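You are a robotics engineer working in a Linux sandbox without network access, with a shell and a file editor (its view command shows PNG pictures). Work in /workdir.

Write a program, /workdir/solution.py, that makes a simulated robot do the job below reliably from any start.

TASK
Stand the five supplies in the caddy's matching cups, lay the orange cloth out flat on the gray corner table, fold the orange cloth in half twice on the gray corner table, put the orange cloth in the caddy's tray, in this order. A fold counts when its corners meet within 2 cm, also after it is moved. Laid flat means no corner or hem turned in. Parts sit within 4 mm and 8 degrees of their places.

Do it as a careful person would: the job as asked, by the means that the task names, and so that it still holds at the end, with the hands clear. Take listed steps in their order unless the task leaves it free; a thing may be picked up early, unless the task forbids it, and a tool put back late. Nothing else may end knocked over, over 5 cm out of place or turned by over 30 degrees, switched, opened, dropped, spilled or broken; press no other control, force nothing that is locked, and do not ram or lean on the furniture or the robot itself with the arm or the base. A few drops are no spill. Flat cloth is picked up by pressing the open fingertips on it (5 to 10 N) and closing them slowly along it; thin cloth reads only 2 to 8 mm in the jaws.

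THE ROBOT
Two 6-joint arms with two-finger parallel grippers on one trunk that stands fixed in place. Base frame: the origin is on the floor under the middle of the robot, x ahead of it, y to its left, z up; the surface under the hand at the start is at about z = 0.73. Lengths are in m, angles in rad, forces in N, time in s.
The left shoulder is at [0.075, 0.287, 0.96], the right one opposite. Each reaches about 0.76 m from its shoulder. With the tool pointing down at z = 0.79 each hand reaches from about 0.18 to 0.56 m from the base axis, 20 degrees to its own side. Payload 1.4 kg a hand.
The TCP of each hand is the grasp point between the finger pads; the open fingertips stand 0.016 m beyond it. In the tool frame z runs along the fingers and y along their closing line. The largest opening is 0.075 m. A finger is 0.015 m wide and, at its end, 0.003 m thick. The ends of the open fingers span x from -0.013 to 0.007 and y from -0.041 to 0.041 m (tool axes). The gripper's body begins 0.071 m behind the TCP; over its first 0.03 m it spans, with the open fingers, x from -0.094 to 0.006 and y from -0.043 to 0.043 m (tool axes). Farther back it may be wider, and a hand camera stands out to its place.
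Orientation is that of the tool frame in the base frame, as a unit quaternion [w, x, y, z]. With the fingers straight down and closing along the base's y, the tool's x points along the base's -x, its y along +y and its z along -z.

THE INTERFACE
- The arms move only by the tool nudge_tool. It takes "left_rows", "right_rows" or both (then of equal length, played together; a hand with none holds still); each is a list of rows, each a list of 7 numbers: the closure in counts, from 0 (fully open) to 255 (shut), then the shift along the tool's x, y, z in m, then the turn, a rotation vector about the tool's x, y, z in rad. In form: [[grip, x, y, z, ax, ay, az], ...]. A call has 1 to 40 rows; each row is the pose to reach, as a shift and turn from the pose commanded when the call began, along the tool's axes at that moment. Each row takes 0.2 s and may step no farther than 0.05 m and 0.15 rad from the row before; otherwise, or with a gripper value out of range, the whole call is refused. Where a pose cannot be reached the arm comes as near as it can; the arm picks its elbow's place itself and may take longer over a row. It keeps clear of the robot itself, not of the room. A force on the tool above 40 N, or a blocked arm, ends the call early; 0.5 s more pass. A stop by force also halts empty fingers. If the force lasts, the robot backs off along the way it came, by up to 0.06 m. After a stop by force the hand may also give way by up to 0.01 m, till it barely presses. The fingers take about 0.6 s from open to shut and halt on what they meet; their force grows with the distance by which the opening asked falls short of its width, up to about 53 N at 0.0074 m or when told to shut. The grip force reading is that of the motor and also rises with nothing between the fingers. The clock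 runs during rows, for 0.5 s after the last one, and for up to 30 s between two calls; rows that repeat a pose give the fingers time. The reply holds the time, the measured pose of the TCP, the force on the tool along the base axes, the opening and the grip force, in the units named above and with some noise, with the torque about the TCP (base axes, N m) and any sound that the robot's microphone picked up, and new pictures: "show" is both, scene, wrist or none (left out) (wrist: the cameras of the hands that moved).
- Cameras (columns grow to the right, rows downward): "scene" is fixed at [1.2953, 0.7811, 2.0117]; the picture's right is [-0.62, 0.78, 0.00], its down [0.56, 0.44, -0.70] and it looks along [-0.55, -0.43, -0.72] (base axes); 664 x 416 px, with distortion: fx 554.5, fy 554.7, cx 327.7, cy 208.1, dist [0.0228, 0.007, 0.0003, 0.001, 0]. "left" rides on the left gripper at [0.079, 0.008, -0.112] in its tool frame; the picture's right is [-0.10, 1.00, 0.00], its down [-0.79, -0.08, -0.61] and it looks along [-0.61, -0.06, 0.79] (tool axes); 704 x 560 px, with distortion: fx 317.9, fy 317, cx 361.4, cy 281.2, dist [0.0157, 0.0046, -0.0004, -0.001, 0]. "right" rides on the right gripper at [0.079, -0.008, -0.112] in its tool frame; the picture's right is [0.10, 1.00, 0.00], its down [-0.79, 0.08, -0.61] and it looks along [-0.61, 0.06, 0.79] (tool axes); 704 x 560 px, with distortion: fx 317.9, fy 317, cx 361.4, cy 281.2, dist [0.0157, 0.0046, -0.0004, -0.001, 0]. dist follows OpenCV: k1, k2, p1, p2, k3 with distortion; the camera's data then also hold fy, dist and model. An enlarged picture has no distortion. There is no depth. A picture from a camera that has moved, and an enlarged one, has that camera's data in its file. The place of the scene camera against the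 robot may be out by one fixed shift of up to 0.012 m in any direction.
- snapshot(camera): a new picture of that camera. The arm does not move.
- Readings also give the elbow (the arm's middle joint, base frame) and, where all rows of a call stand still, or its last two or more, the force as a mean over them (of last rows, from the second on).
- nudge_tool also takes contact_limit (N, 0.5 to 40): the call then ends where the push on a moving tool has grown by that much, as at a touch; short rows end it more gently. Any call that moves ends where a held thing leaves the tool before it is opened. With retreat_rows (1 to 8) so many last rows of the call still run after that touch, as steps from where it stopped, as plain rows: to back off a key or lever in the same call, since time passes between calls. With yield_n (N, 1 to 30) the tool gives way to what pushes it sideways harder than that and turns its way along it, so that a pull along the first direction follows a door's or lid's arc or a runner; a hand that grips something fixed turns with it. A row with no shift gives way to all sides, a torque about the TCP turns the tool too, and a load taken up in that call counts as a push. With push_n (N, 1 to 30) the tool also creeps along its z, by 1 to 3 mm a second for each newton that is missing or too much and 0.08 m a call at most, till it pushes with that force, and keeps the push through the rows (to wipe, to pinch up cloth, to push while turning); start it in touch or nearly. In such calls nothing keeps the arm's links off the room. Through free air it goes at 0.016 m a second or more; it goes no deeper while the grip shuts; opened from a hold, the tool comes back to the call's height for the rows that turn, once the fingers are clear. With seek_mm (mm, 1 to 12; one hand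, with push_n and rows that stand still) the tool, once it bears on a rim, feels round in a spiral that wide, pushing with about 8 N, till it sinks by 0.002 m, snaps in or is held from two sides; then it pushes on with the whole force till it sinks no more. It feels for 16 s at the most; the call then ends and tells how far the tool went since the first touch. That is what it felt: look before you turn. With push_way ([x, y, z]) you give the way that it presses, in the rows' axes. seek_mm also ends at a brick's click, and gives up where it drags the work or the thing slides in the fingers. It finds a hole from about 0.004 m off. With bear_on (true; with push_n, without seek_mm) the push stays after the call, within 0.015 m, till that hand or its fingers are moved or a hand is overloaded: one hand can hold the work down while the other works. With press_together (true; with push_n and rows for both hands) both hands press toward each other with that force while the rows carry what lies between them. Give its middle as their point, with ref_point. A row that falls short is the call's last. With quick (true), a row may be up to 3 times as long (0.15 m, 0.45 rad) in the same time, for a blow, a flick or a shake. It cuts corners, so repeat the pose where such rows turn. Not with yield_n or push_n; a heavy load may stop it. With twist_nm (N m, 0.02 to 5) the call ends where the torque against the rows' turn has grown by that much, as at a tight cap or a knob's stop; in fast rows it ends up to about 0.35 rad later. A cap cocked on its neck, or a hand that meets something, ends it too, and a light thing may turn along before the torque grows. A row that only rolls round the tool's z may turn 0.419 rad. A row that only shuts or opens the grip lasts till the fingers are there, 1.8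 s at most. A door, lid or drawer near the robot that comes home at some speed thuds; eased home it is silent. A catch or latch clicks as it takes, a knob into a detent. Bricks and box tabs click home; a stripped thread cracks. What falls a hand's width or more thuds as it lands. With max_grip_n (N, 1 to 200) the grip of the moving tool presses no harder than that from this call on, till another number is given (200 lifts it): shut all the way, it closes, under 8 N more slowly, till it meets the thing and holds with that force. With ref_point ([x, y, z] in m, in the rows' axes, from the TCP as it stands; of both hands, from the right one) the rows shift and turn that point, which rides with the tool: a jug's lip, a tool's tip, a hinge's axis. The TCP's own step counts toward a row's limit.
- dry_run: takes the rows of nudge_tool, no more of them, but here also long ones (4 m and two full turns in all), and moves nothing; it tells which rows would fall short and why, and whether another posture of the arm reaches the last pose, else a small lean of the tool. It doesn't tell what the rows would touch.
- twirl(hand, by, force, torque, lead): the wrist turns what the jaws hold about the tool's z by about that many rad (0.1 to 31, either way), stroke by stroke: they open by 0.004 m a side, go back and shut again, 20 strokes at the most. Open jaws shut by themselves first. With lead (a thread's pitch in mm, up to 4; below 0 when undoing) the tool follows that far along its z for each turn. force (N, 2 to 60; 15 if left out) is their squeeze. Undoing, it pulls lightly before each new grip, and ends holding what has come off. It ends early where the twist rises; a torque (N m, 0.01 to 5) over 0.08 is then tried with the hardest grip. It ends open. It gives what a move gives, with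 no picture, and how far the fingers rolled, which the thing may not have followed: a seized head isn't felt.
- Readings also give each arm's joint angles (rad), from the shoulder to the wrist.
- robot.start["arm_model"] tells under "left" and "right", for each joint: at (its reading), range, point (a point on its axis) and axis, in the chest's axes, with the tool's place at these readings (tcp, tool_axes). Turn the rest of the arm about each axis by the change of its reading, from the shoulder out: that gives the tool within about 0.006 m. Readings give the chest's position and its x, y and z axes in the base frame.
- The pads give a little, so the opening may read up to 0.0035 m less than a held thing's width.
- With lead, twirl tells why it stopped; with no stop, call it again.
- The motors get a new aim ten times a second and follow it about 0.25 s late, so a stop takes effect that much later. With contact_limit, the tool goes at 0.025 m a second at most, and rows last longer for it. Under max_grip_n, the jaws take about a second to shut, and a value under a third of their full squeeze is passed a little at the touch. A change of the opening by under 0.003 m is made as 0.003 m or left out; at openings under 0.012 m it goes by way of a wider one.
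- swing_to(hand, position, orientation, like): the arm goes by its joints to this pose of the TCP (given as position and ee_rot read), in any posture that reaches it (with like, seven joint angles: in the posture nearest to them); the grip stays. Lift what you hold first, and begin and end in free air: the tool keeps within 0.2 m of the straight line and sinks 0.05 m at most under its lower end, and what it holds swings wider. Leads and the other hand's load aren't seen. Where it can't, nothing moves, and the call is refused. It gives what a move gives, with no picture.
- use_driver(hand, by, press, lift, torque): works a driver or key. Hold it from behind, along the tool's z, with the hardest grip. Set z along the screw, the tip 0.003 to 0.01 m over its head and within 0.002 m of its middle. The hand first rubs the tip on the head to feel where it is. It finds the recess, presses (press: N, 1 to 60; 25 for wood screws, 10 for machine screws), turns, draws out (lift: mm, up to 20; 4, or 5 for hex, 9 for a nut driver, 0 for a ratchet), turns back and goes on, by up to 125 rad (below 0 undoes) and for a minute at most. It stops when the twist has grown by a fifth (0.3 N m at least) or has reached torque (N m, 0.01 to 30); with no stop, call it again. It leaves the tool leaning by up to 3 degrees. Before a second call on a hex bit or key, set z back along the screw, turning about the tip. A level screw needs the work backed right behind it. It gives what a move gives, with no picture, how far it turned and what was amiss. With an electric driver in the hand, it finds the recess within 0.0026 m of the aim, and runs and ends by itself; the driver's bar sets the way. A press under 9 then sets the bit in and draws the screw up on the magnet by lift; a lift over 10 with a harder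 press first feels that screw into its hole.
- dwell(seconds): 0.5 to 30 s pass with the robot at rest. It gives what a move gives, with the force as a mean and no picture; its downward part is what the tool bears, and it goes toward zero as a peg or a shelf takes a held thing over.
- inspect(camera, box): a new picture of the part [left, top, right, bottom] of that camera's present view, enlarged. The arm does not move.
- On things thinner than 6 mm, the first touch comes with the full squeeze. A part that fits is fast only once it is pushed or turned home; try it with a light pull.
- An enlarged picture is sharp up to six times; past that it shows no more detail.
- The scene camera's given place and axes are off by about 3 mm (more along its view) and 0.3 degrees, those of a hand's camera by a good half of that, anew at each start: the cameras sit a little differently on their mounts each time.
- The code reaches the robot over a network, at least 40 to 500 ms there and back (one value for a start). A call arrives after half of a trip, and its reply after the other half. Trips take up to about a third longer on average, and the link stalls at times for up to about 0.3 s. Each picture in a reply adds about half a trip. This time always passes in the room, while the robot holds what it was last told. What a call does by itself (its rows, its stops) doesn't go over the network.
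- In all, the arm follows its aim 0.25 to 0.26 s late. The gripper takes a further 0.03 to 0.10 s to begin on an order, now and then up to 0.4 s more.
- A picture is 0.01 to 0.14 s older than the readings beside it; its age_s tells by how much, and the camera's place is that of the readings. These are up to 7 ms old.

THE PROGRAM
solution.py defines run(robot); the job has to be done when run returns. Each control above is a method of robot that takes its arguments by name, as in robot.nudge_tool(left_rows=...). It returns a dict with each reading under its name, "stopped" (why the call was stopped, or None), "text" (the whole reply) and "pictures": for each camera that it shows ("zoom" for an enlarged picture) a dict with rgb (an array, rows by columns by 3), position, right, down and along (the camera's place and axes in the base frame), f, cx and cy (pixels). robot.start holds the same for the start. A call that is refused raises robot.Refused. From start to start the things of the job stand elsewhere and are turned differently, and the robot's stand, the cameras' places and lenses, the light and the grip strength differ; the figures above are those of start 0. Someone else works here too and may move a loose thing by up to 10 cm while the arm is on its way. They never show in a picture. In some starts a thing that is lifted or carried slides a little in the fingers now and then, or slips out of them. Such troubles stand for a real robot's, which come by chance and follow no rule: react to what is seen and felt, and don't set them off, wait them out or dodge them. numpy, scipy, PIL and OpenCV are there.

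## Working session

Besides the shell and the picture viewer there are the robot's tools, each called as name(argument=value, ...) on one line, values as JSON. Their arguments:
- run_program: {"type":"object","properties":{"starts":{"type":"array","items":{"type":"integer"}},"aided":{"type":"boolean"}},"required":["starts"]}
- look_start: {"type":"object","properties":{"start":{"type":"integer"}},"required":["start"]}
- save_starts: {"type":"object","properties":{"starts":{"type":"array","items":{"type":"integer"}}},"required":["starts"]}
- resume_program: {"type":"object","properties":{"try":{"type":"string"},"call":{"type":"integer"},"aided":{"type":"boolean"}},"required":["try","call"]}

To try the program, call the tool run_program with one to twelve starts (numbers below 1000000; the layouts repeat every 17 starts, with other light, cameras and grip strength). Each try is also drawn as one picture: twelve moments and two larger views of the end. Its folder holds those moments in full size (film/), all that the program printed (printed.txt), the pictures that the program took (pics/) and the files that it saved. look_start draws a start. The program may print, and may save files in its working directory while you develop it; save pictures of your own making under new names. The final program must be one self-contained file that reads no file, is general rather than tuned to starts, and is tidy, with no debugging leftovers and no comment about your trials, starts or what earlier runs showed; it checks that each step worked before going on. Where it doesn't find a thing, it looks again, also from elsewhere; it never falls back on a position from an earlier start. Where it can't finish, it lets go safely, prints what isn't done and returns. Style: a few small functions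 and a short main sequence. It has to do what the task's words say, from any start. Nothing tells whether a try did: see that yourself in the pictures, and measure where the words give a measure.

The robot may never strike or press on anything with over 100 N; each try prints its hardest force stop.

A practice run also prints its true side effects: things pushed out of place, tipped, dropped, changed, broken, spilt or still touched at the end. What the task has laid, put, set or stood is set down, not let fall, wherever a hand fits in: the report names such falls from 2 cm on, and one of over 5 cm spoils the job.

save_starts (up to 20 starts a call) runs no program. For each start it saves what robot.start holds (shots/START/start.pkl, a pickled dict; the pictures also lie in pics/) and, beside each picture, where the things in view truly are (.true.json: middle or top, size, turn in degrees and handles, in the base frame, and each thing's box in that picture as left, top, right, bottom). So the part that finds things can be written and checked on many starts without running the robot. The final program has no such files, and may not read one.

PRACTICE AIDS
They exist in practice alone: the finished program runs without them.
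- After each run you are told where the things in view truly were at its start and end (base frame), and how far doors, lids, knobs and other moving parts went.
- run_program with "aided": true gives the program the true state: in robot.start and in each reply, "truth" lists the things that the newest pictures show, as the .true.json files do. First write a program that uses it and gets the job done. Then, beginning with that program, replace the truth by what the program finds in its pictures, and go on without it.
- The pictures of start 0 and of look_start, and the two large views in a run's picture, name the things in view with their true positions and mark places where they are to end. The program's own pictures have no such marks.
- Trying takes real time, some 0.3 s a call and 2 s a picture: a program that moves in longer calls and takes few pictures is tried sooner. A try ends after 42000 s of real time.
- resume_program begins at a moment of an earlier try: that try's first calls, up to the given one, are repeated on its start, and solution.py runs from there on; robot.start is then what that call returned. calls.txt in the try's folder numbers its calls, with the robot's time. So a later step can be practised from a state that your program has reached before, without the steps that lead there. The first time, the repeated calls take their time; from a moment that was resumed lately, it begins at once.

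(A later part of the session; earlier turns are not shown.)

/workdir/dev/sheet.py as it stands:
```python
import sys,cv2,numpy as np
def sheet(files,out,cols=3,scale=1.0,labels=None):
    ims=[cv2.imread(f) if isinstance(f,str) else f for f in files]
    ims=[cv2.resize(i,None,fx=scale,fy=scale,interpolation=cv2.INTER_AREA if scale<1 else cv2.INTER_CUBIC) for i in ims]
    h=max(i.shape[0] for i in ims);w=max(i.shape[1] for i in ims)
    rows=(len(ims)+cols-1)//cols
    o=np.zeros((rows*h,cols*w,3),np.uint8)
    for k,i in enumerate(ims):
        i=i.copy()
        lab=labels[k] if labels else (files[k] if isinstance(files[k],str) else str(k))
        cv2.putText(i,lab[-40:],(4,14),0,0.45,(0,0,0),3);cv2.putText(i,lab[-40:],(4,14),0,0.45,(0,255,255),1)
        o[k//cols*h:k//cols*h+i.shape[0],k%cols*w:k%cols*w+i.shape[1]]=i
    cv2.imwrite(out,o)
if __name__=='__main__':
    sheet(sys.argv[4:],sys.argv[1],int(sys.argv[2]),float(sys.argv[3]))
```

run_program(starts=[0,18,36,54,72,90,108,126,144,162,180,198], aided=true)

```text
start 0: the program ran to its end; ended at 226 s after 138 calls; force stops 0; side effects: none; picture: runs/023_start0/film.png
truly, at the start (base frame, m): green caddy middle [0.383, -0.144, 0.742], turned -97.0 degrees; alcohol bottle middle [0.412, -0.538, 0.748], turned -1.0 degrees; glue stick middle [0.354, -0.466, 0.778], turned -104.0 degrees; grease jar middle [0.279, -0.436, 0.758], turned -84.0 degrees; needle tube middle [0.349, -0.388, 0.773], turned -84.0 degrees; oil bottle middle [0.42, -0.341, 0.771], turned -84.0 degrees; orange cloth middle [0.554, 0.382, 0.731], its own corners [[0.41, 0.551, 0.731], [0.387, 0.249, 0.731], [0.689, 0.22, 0.731], [0.709, 0.519, 0.714]], 100% lying open; gray corner table top [0.456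, -0.085, 0.73], turned -90.0 degrees; caddy's tray top [0.348, -0.14, 0.734], turned -97.0 degrees; supplies board middle [0.349, -0.388, 0.736], turned -84.0 degrees; teal t-shirt middle [0.529, -0.59, 0.772], its own corners (two of the hem, then the upper outer ends) [[0.434, -0.6, 0.732], [0.55, -0.577, 0.731], [0.434, -0.664, 0.74], [0.452, -0.527, 0.733]], the middle of its top edge [0.613, -0.642, 0.74], 11% lying open
truly, at the end (base frame, m): green caddy middle [0.383, -0.144, 0.742], turned -97.0 degrees; alcohol bottle middle [0.412, -0.538, 0.748], turned -1.0 degrees; glue stick middle [0.354, -0.466, 0.778], turned -104.0 degrees; grease jar middle [0.279, -0.436, 0.758], turned -84.0 degrees; needle tube middle [0.349, -0.388, 0.773], turned -84.0 degrees; oil bottle middle [0.42, -0.341, 0.771], turned -84.0 degrees; orange cloth middle [0.373, -0.11, 0.746], its own corners [[0.383, -0.247, 0.763], [0.419, -0.225, 0.743], [0.463, -0.094, 0.742], [0.45, -0.06, 0.748]], 39% lying open; gray corner table top [0.456, -0.085, 0.73], turned -90.0 degrees; caddy's tray top [0.348, -0.14, 0.734], turned -97.0 degrees; supplies board middle [0.349, -0.388, 0.736], turned -84.0 degrees; teal t-shirt middle [0.529, -0.59, 0.772], its own corners (two of the hem, then the upper outer ends) [[0.434, -0.6, 0.732], [0.55, -0.577, 0.731], [0.434, -0.664, 0.74], [0.452, -0.527, 0.733]], the middle of its top edge [0.613, -0.642, 0.74], 11% lying open

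start 18: the program ran to its end; ended at 247 s after 133 calls; force stops 0; side effects: none; picture: runs/023_start18/film.png
truly, at the start (base frame, m): green caddy middle [0.437, -0.204, 0.742], turned -76.0 degrees; alcohol bottle middle [0.362, -0.483, 0.783], turned -87.0 degrees; glue stick middle [0.363, -0.407, 0.778], turned -93.0 degrees; grease jar middle [0.413, -0.549, 0.756], turned -146.0 degrees; needle tube middle [0.436, -0.451, 0.773], turned -93.0 degrees; oil bottle middle [0.513, -0.415, 0.771], turned -93.0 degrees; orange cloth middle [0.563, 0.342, 0.731], its own corners [[0.365, 0.441, 0.731], [0.461, 0.155, 0.731], [0.751, 0.246, 0.731], [0.655, 0.532, 0.733]], 100% lying open; gray corner table top [0.526, -0.156, 0.73], turned -90.0 degrees; caddy's tray top [0.403, -0.212, 0.734], turned -76.0 degrees; supplies board middle [0.436, -0.451, 0.736], turned -93.0 degrees; teal t-shirt middle [0.6, -0.661, 0.772], its own corners (two of the hem, then the upper outer ends) [[0.504, -0.671, 0.732], [0.621, -0.648, 0.731], [0.505, -0.735, 0.74], [0.523, -0.597, 0.733]], the middle of its top edge [0.683, -0.713, 0.74], 11% lying open
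truly, at the end (base frame, m): green caddy middle [0.437, -0.204, 0.742], turned -76.0 degrees; alcohol bottle middle [0.362, -0.483, 0.783], turned -87.0 degrees; glue stick middle [0.363, -0.406, 0.778], turned -91.0 degrees; grease jar middle [0.413, -0.549, 0.756], turned -146.0 degrees; needle tube middle [0.436, -0.451, 0.773], turned -93.0 degrees; oil bottle middle [0.513, -0.415, 0.771], turned -93.0 degrees; orange cloth middle [0.399, -0.164, 0.745], its own corners [[0.479, -0.294, 0.735], [0.478, -0.257, 0.735], [0.454, -0.04, 0.731], [0.427, -0.086, 0.731]], 36% lying open; gray corner table top [0.526, -0.156, 0.73], turned -90.0 degrees; caddy's tray top [0.403, -0.212, 0.734], turned -76.0 degrees; supplies board middle [0.436, -0.451, 0.736], turned -93.0 degrees

start 36: the program ran to its end; ended at 261 s after 151 calls; force stops 1, the hardest at 40 N; side effects: none; picture: runs/023_start36/film.png
truly, at the start (base frame, m): green caddy middle [0.367, -0.24, 0.742], turned -72.0 degrees; alcohol bottle middle [0.32, -0.617, 0.783], turned 25.0 degrees; glue stick middle [0.296, -0.568, 0.778], turned 34.0 degrees; grease jar middle [0.224, -0.615, 0.756], turned 144.0 degrees; needle tube middle [0.34, -0.543, 0.773], turned -102.0 degrees; oil bottle middle [0.422, -0.52, 0.771], turned -102.0 degrees; orange cloth middle [0.479, 0.28, 0.731], its own corners [[0.323, 0.438, 0.731], [0.322, 0.136, 0.731], [0.626, 0.129, 0.731], [0.626, 0.431, 0.733]], 100% lying open; gray corner table top [0.456, -0.226, 0.73], turned -90.0 degrees; caddy's tray top [0.333, -0.251, 0.734], turned -72.0 degrees; supplies board middle [0.34, -0.543, 0.736], turned -102.0 degrees
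truly, at the end (base frame, m): green caddy middle [0.367, -0.24, 0.742], turned -72.0 degrees; alcohol bottle middle [0.32, -0.617, 0.783], turned 25.0 degrees; glue stick middle [0.296, -0.568, 0.778], turned 34.0 degrees; grease jar middle [0.224, -0.615, 0.756], turned 144.0 degrees; needle tube middle [0.34, -0.543, 0.773], turned -102.0 degrees; oil bottle middle [0.422, -0.52, 0.771], turned -102.0 degrees; orange cloth middle [0.324, -0.258, 0.748], its own corners [[0.383, -0.291, 0.735], [0.399, -0.337, 0.739], [0.388, -0.341, 0.737], [0.369, -0.267, 0.74]], 25% lying open; gray corner table top [0.456, -0.226, 0.73], turned -90.0 degrees; caddy's tray top [0.333, -0.251, 0.734], turned -72.0 degrees; supplies board middle [0.34, -0.543, 0.736], turned -102.0 degrees

start 54: the program ran to its end; ended at 235 s after 135 calls; force stops 0; side effects: none; picture: runs/023_start54/film.png
truly, at the start (base frame, m): green caddy middle [0.33, -0.234, 0.742], turned -78.0 degrees; alcohol bottle middle [0.491, -0.486, 0.748], turned -91.0 degrees; glue stick middle [0.31, -0.553, 0.778], turned -151.0 degrees; grease jar middle [0.21, -0.584, 0.756], turned 16.0 degrees; needle tube middle [0.299, -0.495, 0.773], turned -94.0 degrees; oil bottle middle [0.336, -0.634, 0.74], turned -4.0 degrees; orange cloth middle [0.435, 0.264, 0.731], its own corners [[0.356, 0.471, 0.731], [0.233, 0.195, 0.731], [0.508, 0.066, 0.731], [0.63, 0.342, 0.733]], 100% lying open; gray corner table top [0.42, -0.191, 0.73], turned -90.0 degrees; caddy's tray top [0.296, -0.241, 0.734], turned -78.0 degrees; supplies board middle [0.299, -0.495, 0.736], turned -94.0 degrees; teal t-shirt middle [0.493, -0.696, 0.772], its own corners (two of the hem, then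 the upper outer ends) [[0.398, -0.706, 0.732], [0.515, -0.683, 0.731], [0.399, -0.77, 0.74], [0.417, -0.633, 0.733]], the middle of its top edge [0.577, -0.749, 0.74], 11% lying open
truly, at the end (base frame, m): green caddy middle [0.33, -0.234, 0.742], turned -78.0 degrees; alcohol bottle middle [0.491, -0.486, 0.748], turned -91.0 degrees; glue stick middle [0.31, -0.553, 0.778], turned -151.0 degrees; grease jar middle [0.21, -0.584, 0.756], turned 16.0 degrees; needle tube middle [0.299, -0.495, 0.773], turned -94.0 degrees; oil bottle middle [0.336, -0.634, 0.74], turned -4.0 degrees; orange cloth middle [0.301, -0.243, 0.744], its own corners [[0.362, -0.292, 0.735], [0.378, -0.309, 0.736], [0.383, -0.296, 0.735], [0.374, -0.275, 0.735]], 26% lying open; gray corner table top [0.42, -0.191, 0.73], turned -90.0 degrees; caddy's tray top [0.296, -0.241, 0.734], turned -78.0 degrees; supplies board middle [0.299, -0.495, 0.736], turned -94.0 degrees; teal t-shirt middle [0.493, -0.696, 0.772], its own corners (two of the hem, then the upper outer ends) [[0.398, -0.706, 0.732], [0.515, -0.683, 0.731], [0.399, -0.77, 0.74], [0.417, -0.633, 0.733]], the middle of its top edge [0.577, -0.749, 0.74], 11% lying open

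start 72: the program ran to its end; ended at 301 s after 149 calls; force stops 0; side effects: none; picture: runs/023_start72/film.png
truly, at the start (base frame, m): green caddy middle [0.433, -0.077, 0.742], turned -71.0 degrees; alcohol bottle middle [0.362, -0.584, 0.748], turned 0.0 degrees; glue stick middle [0.442, -0.556, 0.743], turned -178.0 degrees; grease jar middle [0.257, -0.513, 0.758], turned 166.0 degrees; needle tube middle [0.36, -0.433, 0.773], turned -87.0 degrees; oil bottle middle [0.433, -0.389, 0.771], turned -87.0 degrees; orange cloth middle [0.574, 0.335, 0.731], its own corners [[0.425, 0.499, 0.731], [0.411, 0.197, 0.731], [0.714, 0.177, 0.731], [0.728, 0.479, 0.733]], 100% lying open; gray corner table top [0.491, -0.12, 0.73], turned -90.0 degrees; caddy's tray top [0.4, -0.088, 0.734], turned -71.0 degrees; supplies board middle [0.361, -0.433, 0.736], turned -87.0 degrees
truly, at the end (base frame, m): green caddy middle [0.433, -0.077, 0.742], turned -71.0 degrees; alcohol bottle middle [0.362, -0.584, 0.748], turned 0.0 degrees; glue stick middle [0.442, -0.556, 0.743], turned -178.0 degrees; grease jar middle [0.257, -0.513, 0.758], turned 166.0 degrees; needle tube middle [0.36, -0.433, 0.773], turned -87.0 degrees; oil bottle middle [0.433, -0.389, 0.771], turned -87.0 degrees; orange cloth middle [0.407, -0.048, 0.747], its own corners [[0.501, -0.14, 0.735], [0.508, -0.144, 0.735], [0.463, 0.039, 0.76], [0.448, 0.016, 0.735]], 36% lying open; gray corner table top [0.491, -0.12, 0.73], turned -90.0 degrees; caddy's tray top [0.4, -0.088, 0.734], turned -71.0 degrees; supplies board middle [0.361, -0.433, 0.736], turned -87.0 degrees; teal t-shirt middle [0.564, -0.625, 0.772], its own corners (two of the hem, then the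 upper outer ends) [[0.469, -0.635, 0.732], [0.586, -0.613, 0.731], [0.47, -0.7, 0.74], [0.488, -0.562, 0.733]], the middle of its top edge [0.648, -0.678, 0.74], 11% lying open

start 90: the program ran to its end; ended at 242 s after 134 calls; force stops 0; side effects: none; picture: runs/023_start90/film.png
truly, at the start (base frame, m): green caddy middle [0.367, -0.172, 0.742], turned -87.0 degrees; alcohol bottle middle [0.51, -0.393, 0.748], turned -82.0 degrees; glue stick middle [0.253, -0.408, 0.778], turned -87.0 degrees; grease jar middle [0.258, -0.488, 0.758], turned -87.0 degrees; needle tube middle [0.33, -0.444, 0.773], turned -87.0 degrees; oil bottle middle [0.318, -0.507, 0.771], turned 61.0 degrees; orange cloth middle [0.467, 0.307, 0.731], its own corners [[0.262, 0.392, 0.731], [0.379, 0.113, 0.731], [0.661, 0.224, 0.731], [0.545, 0.503, 0.733]], 100% lying open; gray corner table top [0.456, -0.156, 0.73], turned -90.0 degrees; caddy's tray top [0.332, -0.174, 0.734], turned -87.0 degrees; supplies board middle [0.33, -0.444, 0.736], turned -87.0 degrees; teal t-shirt middle [0.529, -0.661, 0.772], its own corners (two of the hem, then the upper outer ends) [[0.434, -0.671, 0.732], [0.55, -0.648, 0.731], [0.434, -0.735, 0.74], [0.452, -0.597, 0.733]], the middle of its top edge [0.613, -0.713, 0.74], 11% lying open
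truly, at the end (base frame, m): green caddy middle [0.367, -0.172, 0.742], turned -87.0 degrees; alcohol bottle middle [0.51, -0.393, 0.748], turned -82.0 degrees; glue stick middle [0.253, -0.408, 0.778], turned -87.0 degrees; grease jar middle [0.258, -0.488, 0.758], turned -87.0 degrees; needle tube middle [0.33, -0.444, 0.773], turned -87.0 degrees; oil bottle middle [0.318, -0.507, 0.771], turned 61.0 degrees; orange cloth middle [0.33, -0.186, 0.742], its own corners [[0.348, -0.275, 0.735], [0.391, -0.264, 0.737], [0.409, -0.265, 0.739], [0.381, -0.253, 0.735]], 28% lying open; gray corner table top [0.456, -0.156, 0.73], turned -90.0 degrees; caddy's tray top [0.332, -0.174, 0.734], turned -87.0 degrees; supplies board middle [0.33, -0.444, 0.736], turned -87.0 degrees; teal t-shirt middle [0.529, -0.661, 0.772], its own corners (two of the hem, then the upper outer ends) [[0.434, -0.671, 0.732], [0.55, -0.648, 0.731], [0.434, -0.735, 0.74], [0.452, -0.597, 0.733]], the middle of its top edge [0.613, -0.713, 0.74], 11% lying open

start 108: the program ran to its end; ended at 230 s after 138 calls; force stops 0; side effects: none; picture: runs/023_start108/film.png
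truly, at the start (base frame, m): green caddy middle [0.414, -0.076, 0.742], turned -111.0 degrees; alcohol bottle middle [0.546, -0.496, 0.748], turned 86.0 degrees; glue stick middle [0.226, -0.506, 0.772], turned -94.0 degrees; grease jar middle [0.313, -0.508, 0.757], turned 144.0 degrees; needle tube middle [0.361, -0.42, 0.773], turned -90.0 degrees; oil bottle middle [0.436, -0.38, 0.771], turned -90.0 degrees; orange cloth middle [0.576, 0.319, 0.731], its own corners [[0.451, 0.501, 0.731], [0.396, 0.204, 0.731], [0.694, 0.144, 0.731], [0.748, 0.441, 0.733]], 100% lying open; gray corner table top [0.491, -0.12, 0.73], turned -90.0 degrees; caddy's tray top [0.381, -0.064, 0.734], turned -111.0 degrees; supplies board middle [0.361, -0.42, 0.736], turned -90.0 degrees; teal t-shirt middle [0.564, -0.625, 0.772], its own corners (two of the hem, then the upper outer ends) [[0.469, -0.635, 0.732], [0.586, -0.613, 0.731], [0.47, -0.7, 0.74], [0.488, -0.562, 0.733]], the middle of its top edge [0.648, -0.678, 0.74], 11% lying open
truly, at the end (base frame, m): green caddy middle [0.414, -0.076, 0.742], turned -111.0 degrees; alcohol bottle middle [0.546, -0.496, 0.748], turned 86.0 degrees; glue stick middle [0.226, -0.506, 0.772], turned -94.0 degrees; grease jar middle [0.313, -0.508, 0.757], turned 144.0 degrees; needle tube middle [0.361, -0.42, 0.773], turned -90.0 degrees; oil bottle middle [0.436, -0.38, 0.771], turned -90.0 degrees; orange cloth middle [0.389, -0.053, 0.745], its own corners [[0.411, -0.169, 0.735], [0.44, -0.14, 0.735], [0.469, -0.039, 0.767], [0.456, -0.082, 0.738]], 26% lying open; gray corner table top [0.491, -0.12, 0.73], turned -90.0 degrees; caddy's tray top [0.381, -0.064, 0.734], turned -111.0 degrees; supplies board middle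 [0.361, -0.42, 0.736], turned -90.0 degrees; teal t-shirt middle [0.564, -0.625, 0.772], its own corners (two of the hem, then the upper outer ends) [[0.469, -0.635, 0.732], [0.586, -0.613, 0.731], [0.47, -0.7, 0.74], [0.488, -0.562, 0.733]], the middle of its top edge [0.648, -0.678, 0.74], 11% lying open

start 126: the program ran to its end; ended at 319 s after 151 calls; force stops 0; side effects: none; picture: runs/023_start126/film.png
truly, at the start (base frame, m): green caddy middle [0.366, -0.118, 0.742], turned -70.0 degrees; alcohol bottle middle [0.396, -0.557, 0.777], turned -10.0 degrees; glue stick middle [0.458, -0.519, 0.778], turned -8.0 degrees; grease jar middle [0.238, -0.557, 0.752], turned 30.0 degrees; needle tube middle [0.364, -0.444, 0.773], turned -102.0 degrees; oil bottle middle [0.344, -0.509, 0.771], turned -2.0 degrees; orange cloth middle [0.465, 0.316, 0.731], its own corners [[0.301, 0.465, 0.731], [0.315, 0.163, 0.731], [0.619, 0.172, 0.731], [0.604, 0.474, 0.733]], 100% lying open; gray corner table top [0.456, -0.156, 0.73], turned -90.0 degrees; caddy's tray top [0.333, -0.13, 0.734], turned -70.0 degrees; supplies board middle [0.364, -0.444, 0.736], turned -102.0 degrees
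truly, at the end (base frame, m): green caddy middle [0.366, -0.118, 0.742], turned -70.0 degrees; alcohol bottle middle [0.396, -0.557, 0.777], turned -10.0 degrees; glue stick middle [0.458, -0.519, 0.778], turned -8.0 degrees; grease jar middle [0.238, -0.557, 0.752], turned 30.0 degrees; needle tube middle [0.364, -0.444, 0.773], turned -102.0 degrees; oil bottle middle [0.344, -0.509, 0.771], turned -2.0 degrees; orange cloth middle [0.323, -0.091, 0.748], its own corners [[0.397, -0.215, 0.735], [0.414, -0.169, 0.735], [0.357, 0.059, 0.734], [0.384, -0.014, 0.744]], 37% lying open; gray corner table top [0.456, -0.156, 0.73], turned -90.0 degrees; caddy's tray top [0.333, -0.13, 0.734], turned -70.0 degrees; supplies board middle [0.364, -0.444, 0.736], turned -102.0 degrees; teal t-shirt middle [0.529, -0.661, 0.772], its own corners (two of the hem, then the upper outer ends) [[0.434, -0.671, 0.732], [0.55, -0.648, 0.731], [0.434, -0.735, 0.74], [0.452, -0.597, 0.733]], the middle of its top edge [0.613, -0.713, 0.74], 11% lying open

start 144: the program ran to its end; ended at 243 s after 139 calls; force stops 0; side effects: none; picture: runs/023_start144/film.png
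truly, at the start (base frame, m): green caddy middle [0.349, -0.195, 0.742], turned -96.0 degrees; alcohol bottle middle [0.386, -0.565, 0.783], turned 32.0 degrees; glue stick middle [0.22, -0.447, 0.778], turned -90.0 degrees; grease jar middle [0.182, -0.56, 0.758], turned 28.0 degrees; needle tube middle [0.295, -0.487, 0.773], turned -90.0 degrees; oil bottle middle [0.295, -0.611, 0.74], turned 4.0 degrees; orange cloth middle [0.526, 0.305, 0.73], its own corners [[0.389, 0.48, 0.731], [0.354, 0.179, 0.731], [0.655, 0.138, 0.731], [0.662, 0.41, 0.674]], 100% lying open; gray corner table top [0.42, -0.191, 0.73], turned -90.0 degrees; caddy's tray top [0.315, -0.191, 0.734], turned -96.0 degrees; supplies board middle [0.295, -0.487, 0.736], turned -90.0 degrees; teal t-shirt middle [0.493, -0.696, 0.772], its own corners (two of the hem, then the upper outer ends) [[0.398, -0.706, 0.732], [0.515, -0.683, 0.731], [0.399, -0.77, 0.74], [0.417, -0.633, 0.733]], the middle of its top edge [0.577, -0.749, 0.74], 11% lying open
truly, at the end (base frame, m): green caddy middle [0.347, -0.194, 0.742], turned -96.0 degrees; alcohol bottle middle [0.386, -0.565, 0.783], turned 32.0 degrees; glue stick middle [0.22, -0.447, 0.778], turned -90.0 degrees; grease jar middle [0.182, -0.56, 0.758], turned 28.0 degrees; needle tube middle [0.295, -0.487, 0.773], turned -90.0 degrees; oil bottle middle [0.295, -0.611, 0.74], turned 4.0 degrees; orange cloth middle [0.293, -0.175, 0.743], its own corners [[0.341, -0.269, 0.736], [0.399, -0.218, 0.747], [0.372, -0.201, 0.753], [0.366, -0.218, 0.737]], 30% lying open; gray corner table top [0.42, -0.191, 0.73], turned -90.0 degrees; caddy's tray top [0.312, -0.191, 0.734], turned -96.0 degrees; supplies board middle [0.295, -0.487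, 0.736], turned -90.0 degrees; teal t-shirt middle [0.493, -0.696, 0.772], its own corners (two of the hem, then the upper outer ends) [[0.398, -0.706, 0.732], [0.515, -0.683, 0.731], [0.399, -0.77, 0.74], [0.417, -0.633, 0.733]], the middle of its top edge [0.577, -0.749, 0.74], 11% lying open

start 162: the program ran to its end; ended at 264 s after 140 calls; force stops 0; side effects: none; picture: runs/023_start162/film.png
truly, at the start (base frame, m): green caddy middle [0.37, -0.129, 0.742], turned -68.0 degrees; alcohol bottle middle [0.528, -0.44, 0.748], turned -96.0 degrees; glue stick middle [0.202, -0.548, 0.772], turned -51.0 degrees; grease jar middle [0.289, -0.539, 0.756], turned -14.0 degrees; needle tube middle [0.337, -0.444, 0.773], turned -87.0 degrees; oil bottle middle [0.419, -0.56, 0.765], turned -41.0 degrees; orange cloth middle [0.549, 0.335, 0.73], its own corners [[0.386, 0.485, 0.731], [0.4, 0.183, 0.731], [0.704, 0.192, 0.731], [0.672, 0.476, 0.689]], 100% lying open; gray corner table top [0.456, -0.156, 0.73], turned -90.0 degrees; caddy's tray top [0.337, -0.143, 0.734], turned -68.0 degrees; supplies board middle [0.337, -0.444, 0.736], turned -87.0 degrees; teal t-shirt middle [0.529, -0.661, 0.772], its own corners (two of the hem, then the upper outer ends) [[0.434, -0.671, 0.732], [0.55, -0.648, 0.731], [0.434, -0.735, 0.74], [0.452, -0.597, 0.733]], the middle of its top edge [0.613, -0.713, 0.74], 11% lying open
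truly, at the end (base frame, m): green caddy middle [0.37, -0.129, 0.742], turned -68.0 degrees; alcohol bottle middle [0.528, -0.44, 0.748], turned -96.0 degrees; glue stick middle [0.202, -0.548, 0.772], turned -51.0 degrees; grease jar middle [0.289, -0.539, 0.756], turned -14.0 degrees; needle tube middle [0.337, -0.444, 0.773], turned -87.0 degrees; oil bottle middle [0.419, -0.56, 0.765], turned -41.0 degrees; orange cloth middle [0.318, -0.158, 0.748], its own corners [[0.397, -0.193, 0.738], [0.396, -0.179, 0.74], [0.42, -0.164, 0.743], [0.416, -0.164, 0.737]], 21% lying open; gray corner table top [0.456, -0.156, 0.73], turned -90.0 degrees; caddy's tray top [0.337, -0.143, 0.734], turned -68.0 degrees; supplies board middle [0.337, -0.444, 0.736], turned -87.0 degrees; teal t-shirt middle [0.529, -0.661, 0.772], its own corners (two of the hem, then the upper outer ends) [[0.434, -0.671, 0.732], [0.55, -0.648, 0.731], [0.434, -0.735, 0.74], [0.452, -0.597, 0.733]], the middle of its top edge [0.613, -0.713, 0.74], 11% lying open

start 180: the program ran to its end; ended at 257 s after 138 calls; force stops 0; side effects: none; picture: runs/023_start180/film.png
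truly, at the start (base frame, m): green caddy middle [0.381, -0.235, 0.742], turned -94.0 degrees; alcohol bottle middle [0.399, -0.608, 0.748], turned 179.0 degrees; glue stick middle [0.19, -0.554, 0.772], turned 122.0 degrees; grease jar middle [0.282, -0.534, 0.758], turned 28.0 degrees; needle tube middle [0.325, -0.455, 0.773], turned -90.0 degrees; oil bottle middle [0.452, -0.471, 0.765], turned 20.0 degrees; orange cloth middle [0.47, 0.351, 0.731], its own corners [[0.298, 0.491, 0.731], [0.33, 0.19, 0.731], [0.633, 0.217, 0.731], [0.6, 0.517, 0.733]], 100% lying open; gray corner table top [0.456, -0.156, 0.73], turned -90.0 degrees; caddy's tray top [0.346, -0.233, 0.734], turned -94.0 degrees; supplies board middle [0.325, -0.455, 0.736], turned -90.0 degrees; teal t-shirt middle [0.529, -0.661, 0.772], its own corners (two of the hem, then the upper outer ends) [[0.434, -0.671, 0.732], [0.55, -0.648, 0.731], [0.434, -0.735, 0.74], [0.452, -0.597, 0.733]], the middle of its top edge [0.613, -0.713, 0.74], 11% lying open
truly, at the end (base frame, m): green caddy middle [0.374, -0.232, 0.742], turned -94.0 degrees; alcohol bottle middle [0.399, -0.608, 0.748], turned 179.0 degrees; glue stick middle [0.19, -0.554, 0.772], turned 122.0 degrees; grease jar middle [0.282, -0.534, 0.758], turned 28.0 degrees; needle tube middle [0.325, -0.455, 0.773], turned -90.0 degrees; oil bottle middle [0.452, -0.471, 0.765], turned 20.0 degrees; orange cloth middle [0.328, -0.227, 0.746], its own corners [[0.361, -0.334, 0.747], [0.417, -0.27, 0.748], [0.419, -0.25, 0.747], [0.401, -0.255, 0.74]], 27% lying open; gray corner table top [0.456, -0.156, 0.73], turned -90.0 degrees; caddy's tray top [0.339, -0.23, 0.734], turned -94.0 degrees; supplies board middle [0.325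, -0.455, 0.736], turned -90.0 degrees; teal t-shirt middle [0.529, -0.661, 0.772], its own corners (two of the hem, then the upper outer ends) [[0.434, -0.671, 0.732], [0.55, -0.648, 0.731], [0.434, -0.735, 0.74], [0.452, -0.597, 0.733]], the middle of its top edge [0.613, -0.713, 0.74], 11% lying open

start 198: the program ran to its end; ended at 253 s after 153 calls; force stops 0; side effects: none; picture: runs/023_start198/film.png
truly, at the start (base frame, m): green caddy middle [0.324, -0.187, 0.742], turned -94.0 degrees; alcohol bottle middle [0.369, -0.512, 0.783], turned -86.0 degrees; glue stick middle [0.241, -0.617, 0.743], turned 4.0 degrees; grease jar middle [0.341, -0.571, 0.756], turned -36.0 degrees; needle tube middle [0.292, -0.477, 0.773], turned -86.0 degrees; oil bottle middle [0.428, -0.473, 0.765], turned 171.0 degrees; orange cloth middle [0.436, 0.296, 0.731], its own corners [[0.289, 0.461, 0.731], [0.272, 0.16, 0.731], [0.575, 0.137, 0.731], [0.591, 0.439, 0.733]], 100% lying open; gray corner table top [0.42, -0.191, 0.73], turned -90.0 degrees; caddy's tray top [0.289, -0.185, 0.734], turned -94.0 degrees; supplies board middle [0.292, -0.477, 0.736], turned -86.0 degrees; teal t-shirt middle [0.493, -0.696, 0.772], its own corners (two of the hem, then the upper outer ends) [[0.398, -0.706, 0.732], [0.515, -0.683, 0.731], [0.399, -0.77, 0.74], [0.417, -0.633, 0.733]], the middle of its top edge [0.577, -0.749, 0.74], 11% lying open
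truly, at the end (base frame, m): green caddy middle [0.324, -0.187, 0.742], turned -94.0 degrees; alcohol bottle middle [0.369, -0.512, 0.783], turned -86.0 degrees; glue stick middle [0.241, -0.617, 0.743], turned 4.0 degrees; grease jar middle [0.341, -0.571, 0.756], turned -36.0 degrees; needle tube middle [0.292, -0.477, 0.773], turned -86.0 degrees; oil bottle middle [0.428, -0.473, 0.765], turned 171.0 degrees; orange cloth middle [0.267, -0.189, 0.742], its own corners [[0.284, -0.286, 0.756], [0.35, -0.249, 0.738], [0.35, -0.249, 0.736], [0.269, -0.282, 0.749]], 29% lying open; gray corner table top [0.42, -0.191, 0.73], turned -90.0 degrees; caddy's tray top [0.289, -0.184, 0.734], turned -94.0 degrees; supplies board middle [0.292, -0.477, 0.736], turned -86.0 degrees; teal t-shirt middle [0.493, -0.696, 0.772], its own corners (two of the hem, then the upper outer ends) [[0.398, -0.706, 0.732], [0.515, -0.683, 0.731], [0.399, -0.77, 0.74], [0.417, -0.633, 0.733]], the middle of its top edge [0.577, -0.749, 0.74], 11% lying open
```

```bash
cd /workdir; for s in 0 18 36 54 72 90 108 126 144 162 180 198; do echo "== $s"; cut -d' ' -f2- runs/023_start$s/log.txt | awk '/ pinch/{n++; if(n==1) next} {print}' | cut -c1-170; done
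```

```text
== 0
inset 18 force 8 over 0 again 0 stretch 2
fold1 [[-9,2],[-24,4]] top 19 
strip [[-2,-8],[-4,-25]] top 16 
 edges [3,151,149]
 centre (-7,297) (6,296)
 pinch [10,10] [[1,1,1],[0,0,3]] [2.5,2.1] [2.1,2.1] span 103
 drawn [[-35,-6],[3,11],[11,-1],[41,-18]]
fold2_hang =204 [[19,-43,14],[8,74,-34],[-40,72,-34],[13,-104,55]] top 205 [2.1,2.1]
fold2 =282 [[41,-72],[-4,72],[-52,137],[15,-137]] top 40 
 pinch [0,1] [[1,2,8],[3,-1,10]] [2.5,2.1] [2.3,1.9] span 106
 drawn [[0,1],[6,1],[7,-2],[5,3]]
tray_hang =208 [[-9,60,28],[-2,-63,-35],[31,-92,-35],[-19,95,41]] top 239 [2.3,1.9]
tray =199 [[0,69],[-25,-67],[-8,-99],[33,96]] top 48 
== 18
inset 28 force 8 over 0 again 0 stretch 5
fold1 [[3,3],[-3,4]] top 16 
strip [[-3,3],[-4,-3]] top 14 
 edges [-7,142,140]
 centre (4,299) None
 pinch [10,11] [[2,1,-1],[0,0,2]] [2.2,2.2] [2.2,1.9] span 98
 drawn [[-18,0],[-1,8],[4,7],[12,5]]
fold2_hang =198 [[7,-71,26],[29,97,-24],[-20,63,-24],[-16,-90,24]] top 200 [2.2,1.9]
fold2 =231 [[5,-81],[40,84],[-28,114],[-16,-117]] top 48 
 pinch [2,1] [[2,1,7],[0,-1,4]] [2.4,2.7] [2.4,2.4] span 90
 drawn [[7,-2],[4,0],[3,-5],[24,-11]]
tray_hang =204 [[-17,91,35],[-31,-89,-35],[18,-94,-35],[30,93,34]] top 251 [2.4,2.4]
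tray =255 [[3,90],[-26,-127],[11,-89],[11,126]] top 46 
== 36
inset 18 force 14 over 0 again 0 stretch 5
MOVE stopped in row 2 (right hand): the force on the tool passed its limit 
fold1 [[-6,5],[-5,11]] top 14 
strip [[-4,-4],[-9,-8]] top 28 
 edges [3,167,151]
 centre (-2,270) (2,269)
 pinch [18,19] [[1,1,1],[-2,-1,2]] [3.6,2.1] [2.9,1.8] span 114
 drawn [[-27,-9],[-21,-9],[21,0],[21,0]]
fold2_hang =61 [[7,-8,11],[7,-4,5],[-8,25,-32],[-6,-14,16]] top 201 [2.9,1.8]
fold2 =73 [[24,-11],[16,-10],[-36,32],[-3,-12]] top 36 
 pinch [2,4] [[-1,1,6],[0,-2,7]] [4.4,1.8] [3.9,1.6] span 103
 drawn [[11,-2],[11,-3],[22,-8],[27,-5]]
tray_hang =72 [[-11,18,4],[1,22,9],[23,-43,-13],[-13,4,1]] top 244 [3.9,1.6]
tray =76 [[-4,31],[7,31],[1,-45],[-4,-18]] top 43 
== 54
inset 28 force 14 over 0 again 0 stretch 2
fold1 [[-4,2],[-10,4]] top 14 
strip [[-2,-4],[-4,-11]] top 15 
 edges [-5,147,147]
 centre (-4,308) (7,297)
 pinch [19,17] [[3,3,7],[3,1,2]] [4.7,3.1] [3.7,2.5] span 89
 drawn [[-7,23],[-7,22],[24,0],[26,7]]
fold2_hang =53 [[28,4,3],[19,-1,0],[-22,-3,-3],[-25,-1,-1]] top 203 [3.7,2.5]
fold2 =39 [[27,-1],[-6,7],[-9,-2],[-13,-5]] top 31 
 pinch [3,4] [[2,3,12],[0,-2,7]] [5.0,2.2] [3.7,1.9] span 77
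 drawn [[20,-7],[21,-10],[24,-7],[27,-9]]
tray_hang =25 [[-2,9,14],[1,1,-4],[-2,-7,-5],[2,-3,-4]] top 230 [3.4,1.9]
tray =34 [[0,16],[-8,5],[-3,-18],[12,-3]] top 33 
== 72
inset 18 force 8 over 0 again 6 stretch 5
MOVE fell short
fold1 [[-15,6],[-19,7]] top 29 
strip [[-4,-14],[-6,-18]] top 30 
 edges [0,151,143]
 centre (-4,309) (-5,294)
 pinch [12,10] [[1,3,5],[1,0,2]] [2.3,2.1] [2.3,1.8] span 104
 drawn [[-12,4],[-4,6],[11,1],[22,-2]]
fold2_hang =145 [[16,-68,20],[38,63,-19],[-38,61,-19],[-15,-57,18]] top 194 [2.3,1.8]
fold2 =170 [[9,-75],[26,62],[-30,90],[-5,-78]] top 44 
 pinch [6,6] [[-1,0,6],[0,0,2]] [2.1,2.1] [2.1,2.1] span 97
 drawn [[12,-5],[6,0],[9,0],[15,-7]]
tray_hang =148 [[-10,70,11],[-9,-77,-10],[25,-56,-13],[-7,64,10]] top 237 [2.1,2.1]
tray =190 [[1,91],[-15,-97],[7,-80],[7,85]] top 43 
== 90
inset 28 force 8 over 0 again 6 stretch 5
fold1 [[-8,7],[-4,11]] top 16 
strip [[-8,-8],[-9,-5]] top 16 
 edges [4,155,147]
 centre (2,292) (6,289)
 pinch [10,13] [[2,-1,3],[0,0,5]] [11.2,2.0] [2.5,1.7] span 96
 drawn [[-24,-2],[-17,0],[8,7],[28,-2]]
fold2_hang =53 [[24,6,-3],[24,2,-8],[-29,3,-3],[-18,-11,14]] top 201 [2.5,1.7]
fold2 =29 [[10,6],[8,2],[-15,3],[-2,-12]] top 38 
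 pinch [9,10] [[0,-1,4],[-1,-2,7]] [4.2,2.2] [3.9,2.0] span 87
 drawn [[12,-5],[-10,-5],[30,-7],[44,-9]]
tray_hang =66 [[-21,-5,-6],[-23,4,-16],[17,-13,-5],[27,14,26]] top 232 [3.9,2.0]
tray =61 [[-9,0],[-27,2],[1,-11],[35,9]] top 38 
== 108
inset 18 force 14 over 0 again 6 stretch 2
fold1 [[-7,7],[-39,8]] top 20 
strip [[-7,-7],[-9,-39]] top 20 
 edges [-1,145,141]
 centre (0,298) (4,293)
 pinch [14,15] [[1,-6,1],[-1,0,1]] [2.4,2.7] [2.0,2.4] span 103
 drawn [[-12,12],[-6,22],[9,2],[21,1]]
fold2_hang =88 [[4,-27,19],[1,41,-14],[1,28,-19],[-5,-42,15]] top 201 [2.0,2.4]
fold2 =102 [[33,-39],[3,47],[-33,41],[-2,-48]] top 35 
 pinch [5,6] [[0,-1,4],[0,-2,4]] [2.4,3.4] [2.0,3.1] span 98
 drawn [[11,-3],[11,-1],[11,-2],[13,-3]]
tray_hang =80 [[-9,19,10],[2,-38,-1],[8,-24,-9],[-1,42,1]] top 242 [2.0,3.1]
tray =145 [[-8,32],[1,-73],[-2,-28],[9,69]] top 39 
== 126
inset 28 force 14 over 0 again 6 stretch 5
fold1 [[-23,9],[-3,9]] top 28 
strip [[-5,-20],[-5,-10]] top 28 
 edges [3,151,137]
 centre (-1,295) (-5,286)
 pinch [16,16] [[1,1,0],[-2,1,3]] [2.6,2.3] [2.3,2.0] span 90
 drawn [[-14,11],[-4,11],[23,-6],[37,-14]]
fold2_hang =239 [[-9,-53,15],[2,123,-33],[7,30,-33],[1,-101,51]] top 203 [2.3,2.0]
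fold2 =261 [[12,-69],[-4,155],[-24,20],[15,-106]] top 30 
 pinch [5,8] [[0,-3,2],[0,-1,5]] [2.9,7.8] [2.9,2.6] span 87
 drawn [[10,-9],[4,0],[-9,8],[32,-15]]
tray_hang =242 [[5,74,22],[-31,-107,-42],[2,-76,-32],[23,109,52]] top 239 [2.6,2.6]
tray =276 [[4,88],[-20,-146],[-20,-68],[36,126]] top 42 
== 144
inset 18 force 8 over 25 again 6 stretch 5
fold1 [[-5,2],[-8,6]] top 14 
strip [[-4,-2],[-6,-8]] top 22 
 edges [6,157,145]
 centre (1,286) (1,280)
 pinch [12,13] [[2,2,5],[-2,0,3]] [3.0,2.3] [2.7,1.9] span 102
 drawn [[-6,16],[11,21],[25,-4],[27,-4]]
fold2_hang =52 [[14,13,-6],[18,9,-21],[-15,-8,13],[-15,-14,13]] top 193 [2.7,1.9]
fold2 =36 [[2,10],[-15,13],[9,-5],[5,-18]] top 33 
 pinch [8,8] [[2,2,8],[-1,-1,5]] [2.7,8.7] [2.3,8.0] span 91
 drawn [[6,3],[7,4],[13,5],[28,-5]]
tray_hang =93 [[-29,-12,-18],[-10,-31,-23],[8,5,16],[31,38,26]] top 247 [2.3,6.8]
tray =78 [[-28,-11],[0,-26],[4,-8],[24,45]] top 37 
== 162
inset 28 force 8 over 25 again 6 stretch 2
fold1 [[-1,8],[-5,11]] top 15 
strip [[-8,-1],[-9,-7]] top 13 
 edges [-7,147,143]
 centre (3,305) (5,300)
 pinch [10,13] [[1,2,0],[0,-1,3]] [3.0,2.1] [2.5,1.8] span 96
 drawn [[-20,-6],[-18,-5],[14,-4],[20,-6]]
fold2_hang =49 [[24,4,2],[23,5,-4],[-22,0,2],[-24,-9,-1]] top 198 [2.5,1.8]
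fold2 =32 [[15,-5],[13,6],[-17,5],[-11,-7]] top 33 
 pinch [3,9] [[0,-2,4],[-2,0,3]] [3.5,4.4] [2.8,3.2] span 84
 drawn [[11,-2],[12,-3],[13,-6],[21,-8]]
tray_hang =57 [[-19,-24,-5],[-4,-6,-2],[14,6,-3],[9,24,11]] top 240 [2.8,3.0]
tray =37 [[12,-1],[-16,-5],[-12,-7],[16,13]] top 53 
== 180
inset 18 force 14 over 25 again 6 stretch 5
fold1 [[-6,0],[-7,8]] top 14 
strip [[-1,-6],[-2,-13]] top 16 
 edges [-4,148,140]
 centre (-3,305) (5,293)
 pinch [14,14] [[-1,-2,3],[3,3,2]] [4.8,3.4] [3.8,1.9] span 109
 drawn [[-15,0],[-14,-2],[21,-12],[52,-35]]
fold2_hang =45 [[9,8,-3],[6,13,-6],[-13,8,-6],[-2,-27,15]] top 202 [3.8,1.9]
fold2 =63 [[9,5],[-14,22],[-1,13],[6,-40]] top 28 
 pinch [9,7] [[4,4,7],[1,-1,3]] [2.4,3.6] [2.4,2.9] span 94
 drawn [[6,-3],[5,-3],[8,2],[36,-5]]
tray_hang =129 [[-24,-14,-18],[5,-34,-19],[9,-30,-9],[10,78,45]] top 241 [2.2,2.9]
tray =102 [[-17,-9],[-17,-29],[0,-22],[34,59]] top 41 
== 198
inset 28 force 14 over 25 again 6 stretch 5
fold1 [[-25,13],[-6,13]] top 29 
strip [[-12,-20],[-13,-6]] top 28 
 edges [-1,156,143]
 centre (-4,278) (0,278)
 pinch [18,18] [[2,-1,2],[-2,0,2]] [3.4,2.0] [2.8,2.0] span 100
 drawn [[-11,2],[4,10],[25,-4],[23,-6]]
fold2_hang =87 [[15,12,-12],[15,36,-33],[-14,-20,25],[-17,-27,19]] top 199 [2.8,2.0]
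fold2 =87 [[-1,8],[-37,42],[25,-20],[12,-31]] top 26 
 pinch [7,6] [[1,0,5],[-1,0,5]] [4.0,3.2] [3.4,3.0] span 91
 drawn [[7,-2],[11,-8],[19,0],[35,-6]]
tray_hang =89 [[-6,-3,-26],[-2,-37,-33],[7,13,30],[1,27,30]] top 243 [3.4,2.8]
MOVE fell short
tray =88 [[-35,-20],[-35,-20],[43,19],[28,22]] top 41 
```

```bash
cd /workdir; python dev/sheet.py dev/s2.png 4 0.5 $(for s in 0 18 36 54 72 90 108 126 144 162 180 198; do ls runs/023_start$s/z*_fold2.jpg; done)
```

```text
(no output)
```

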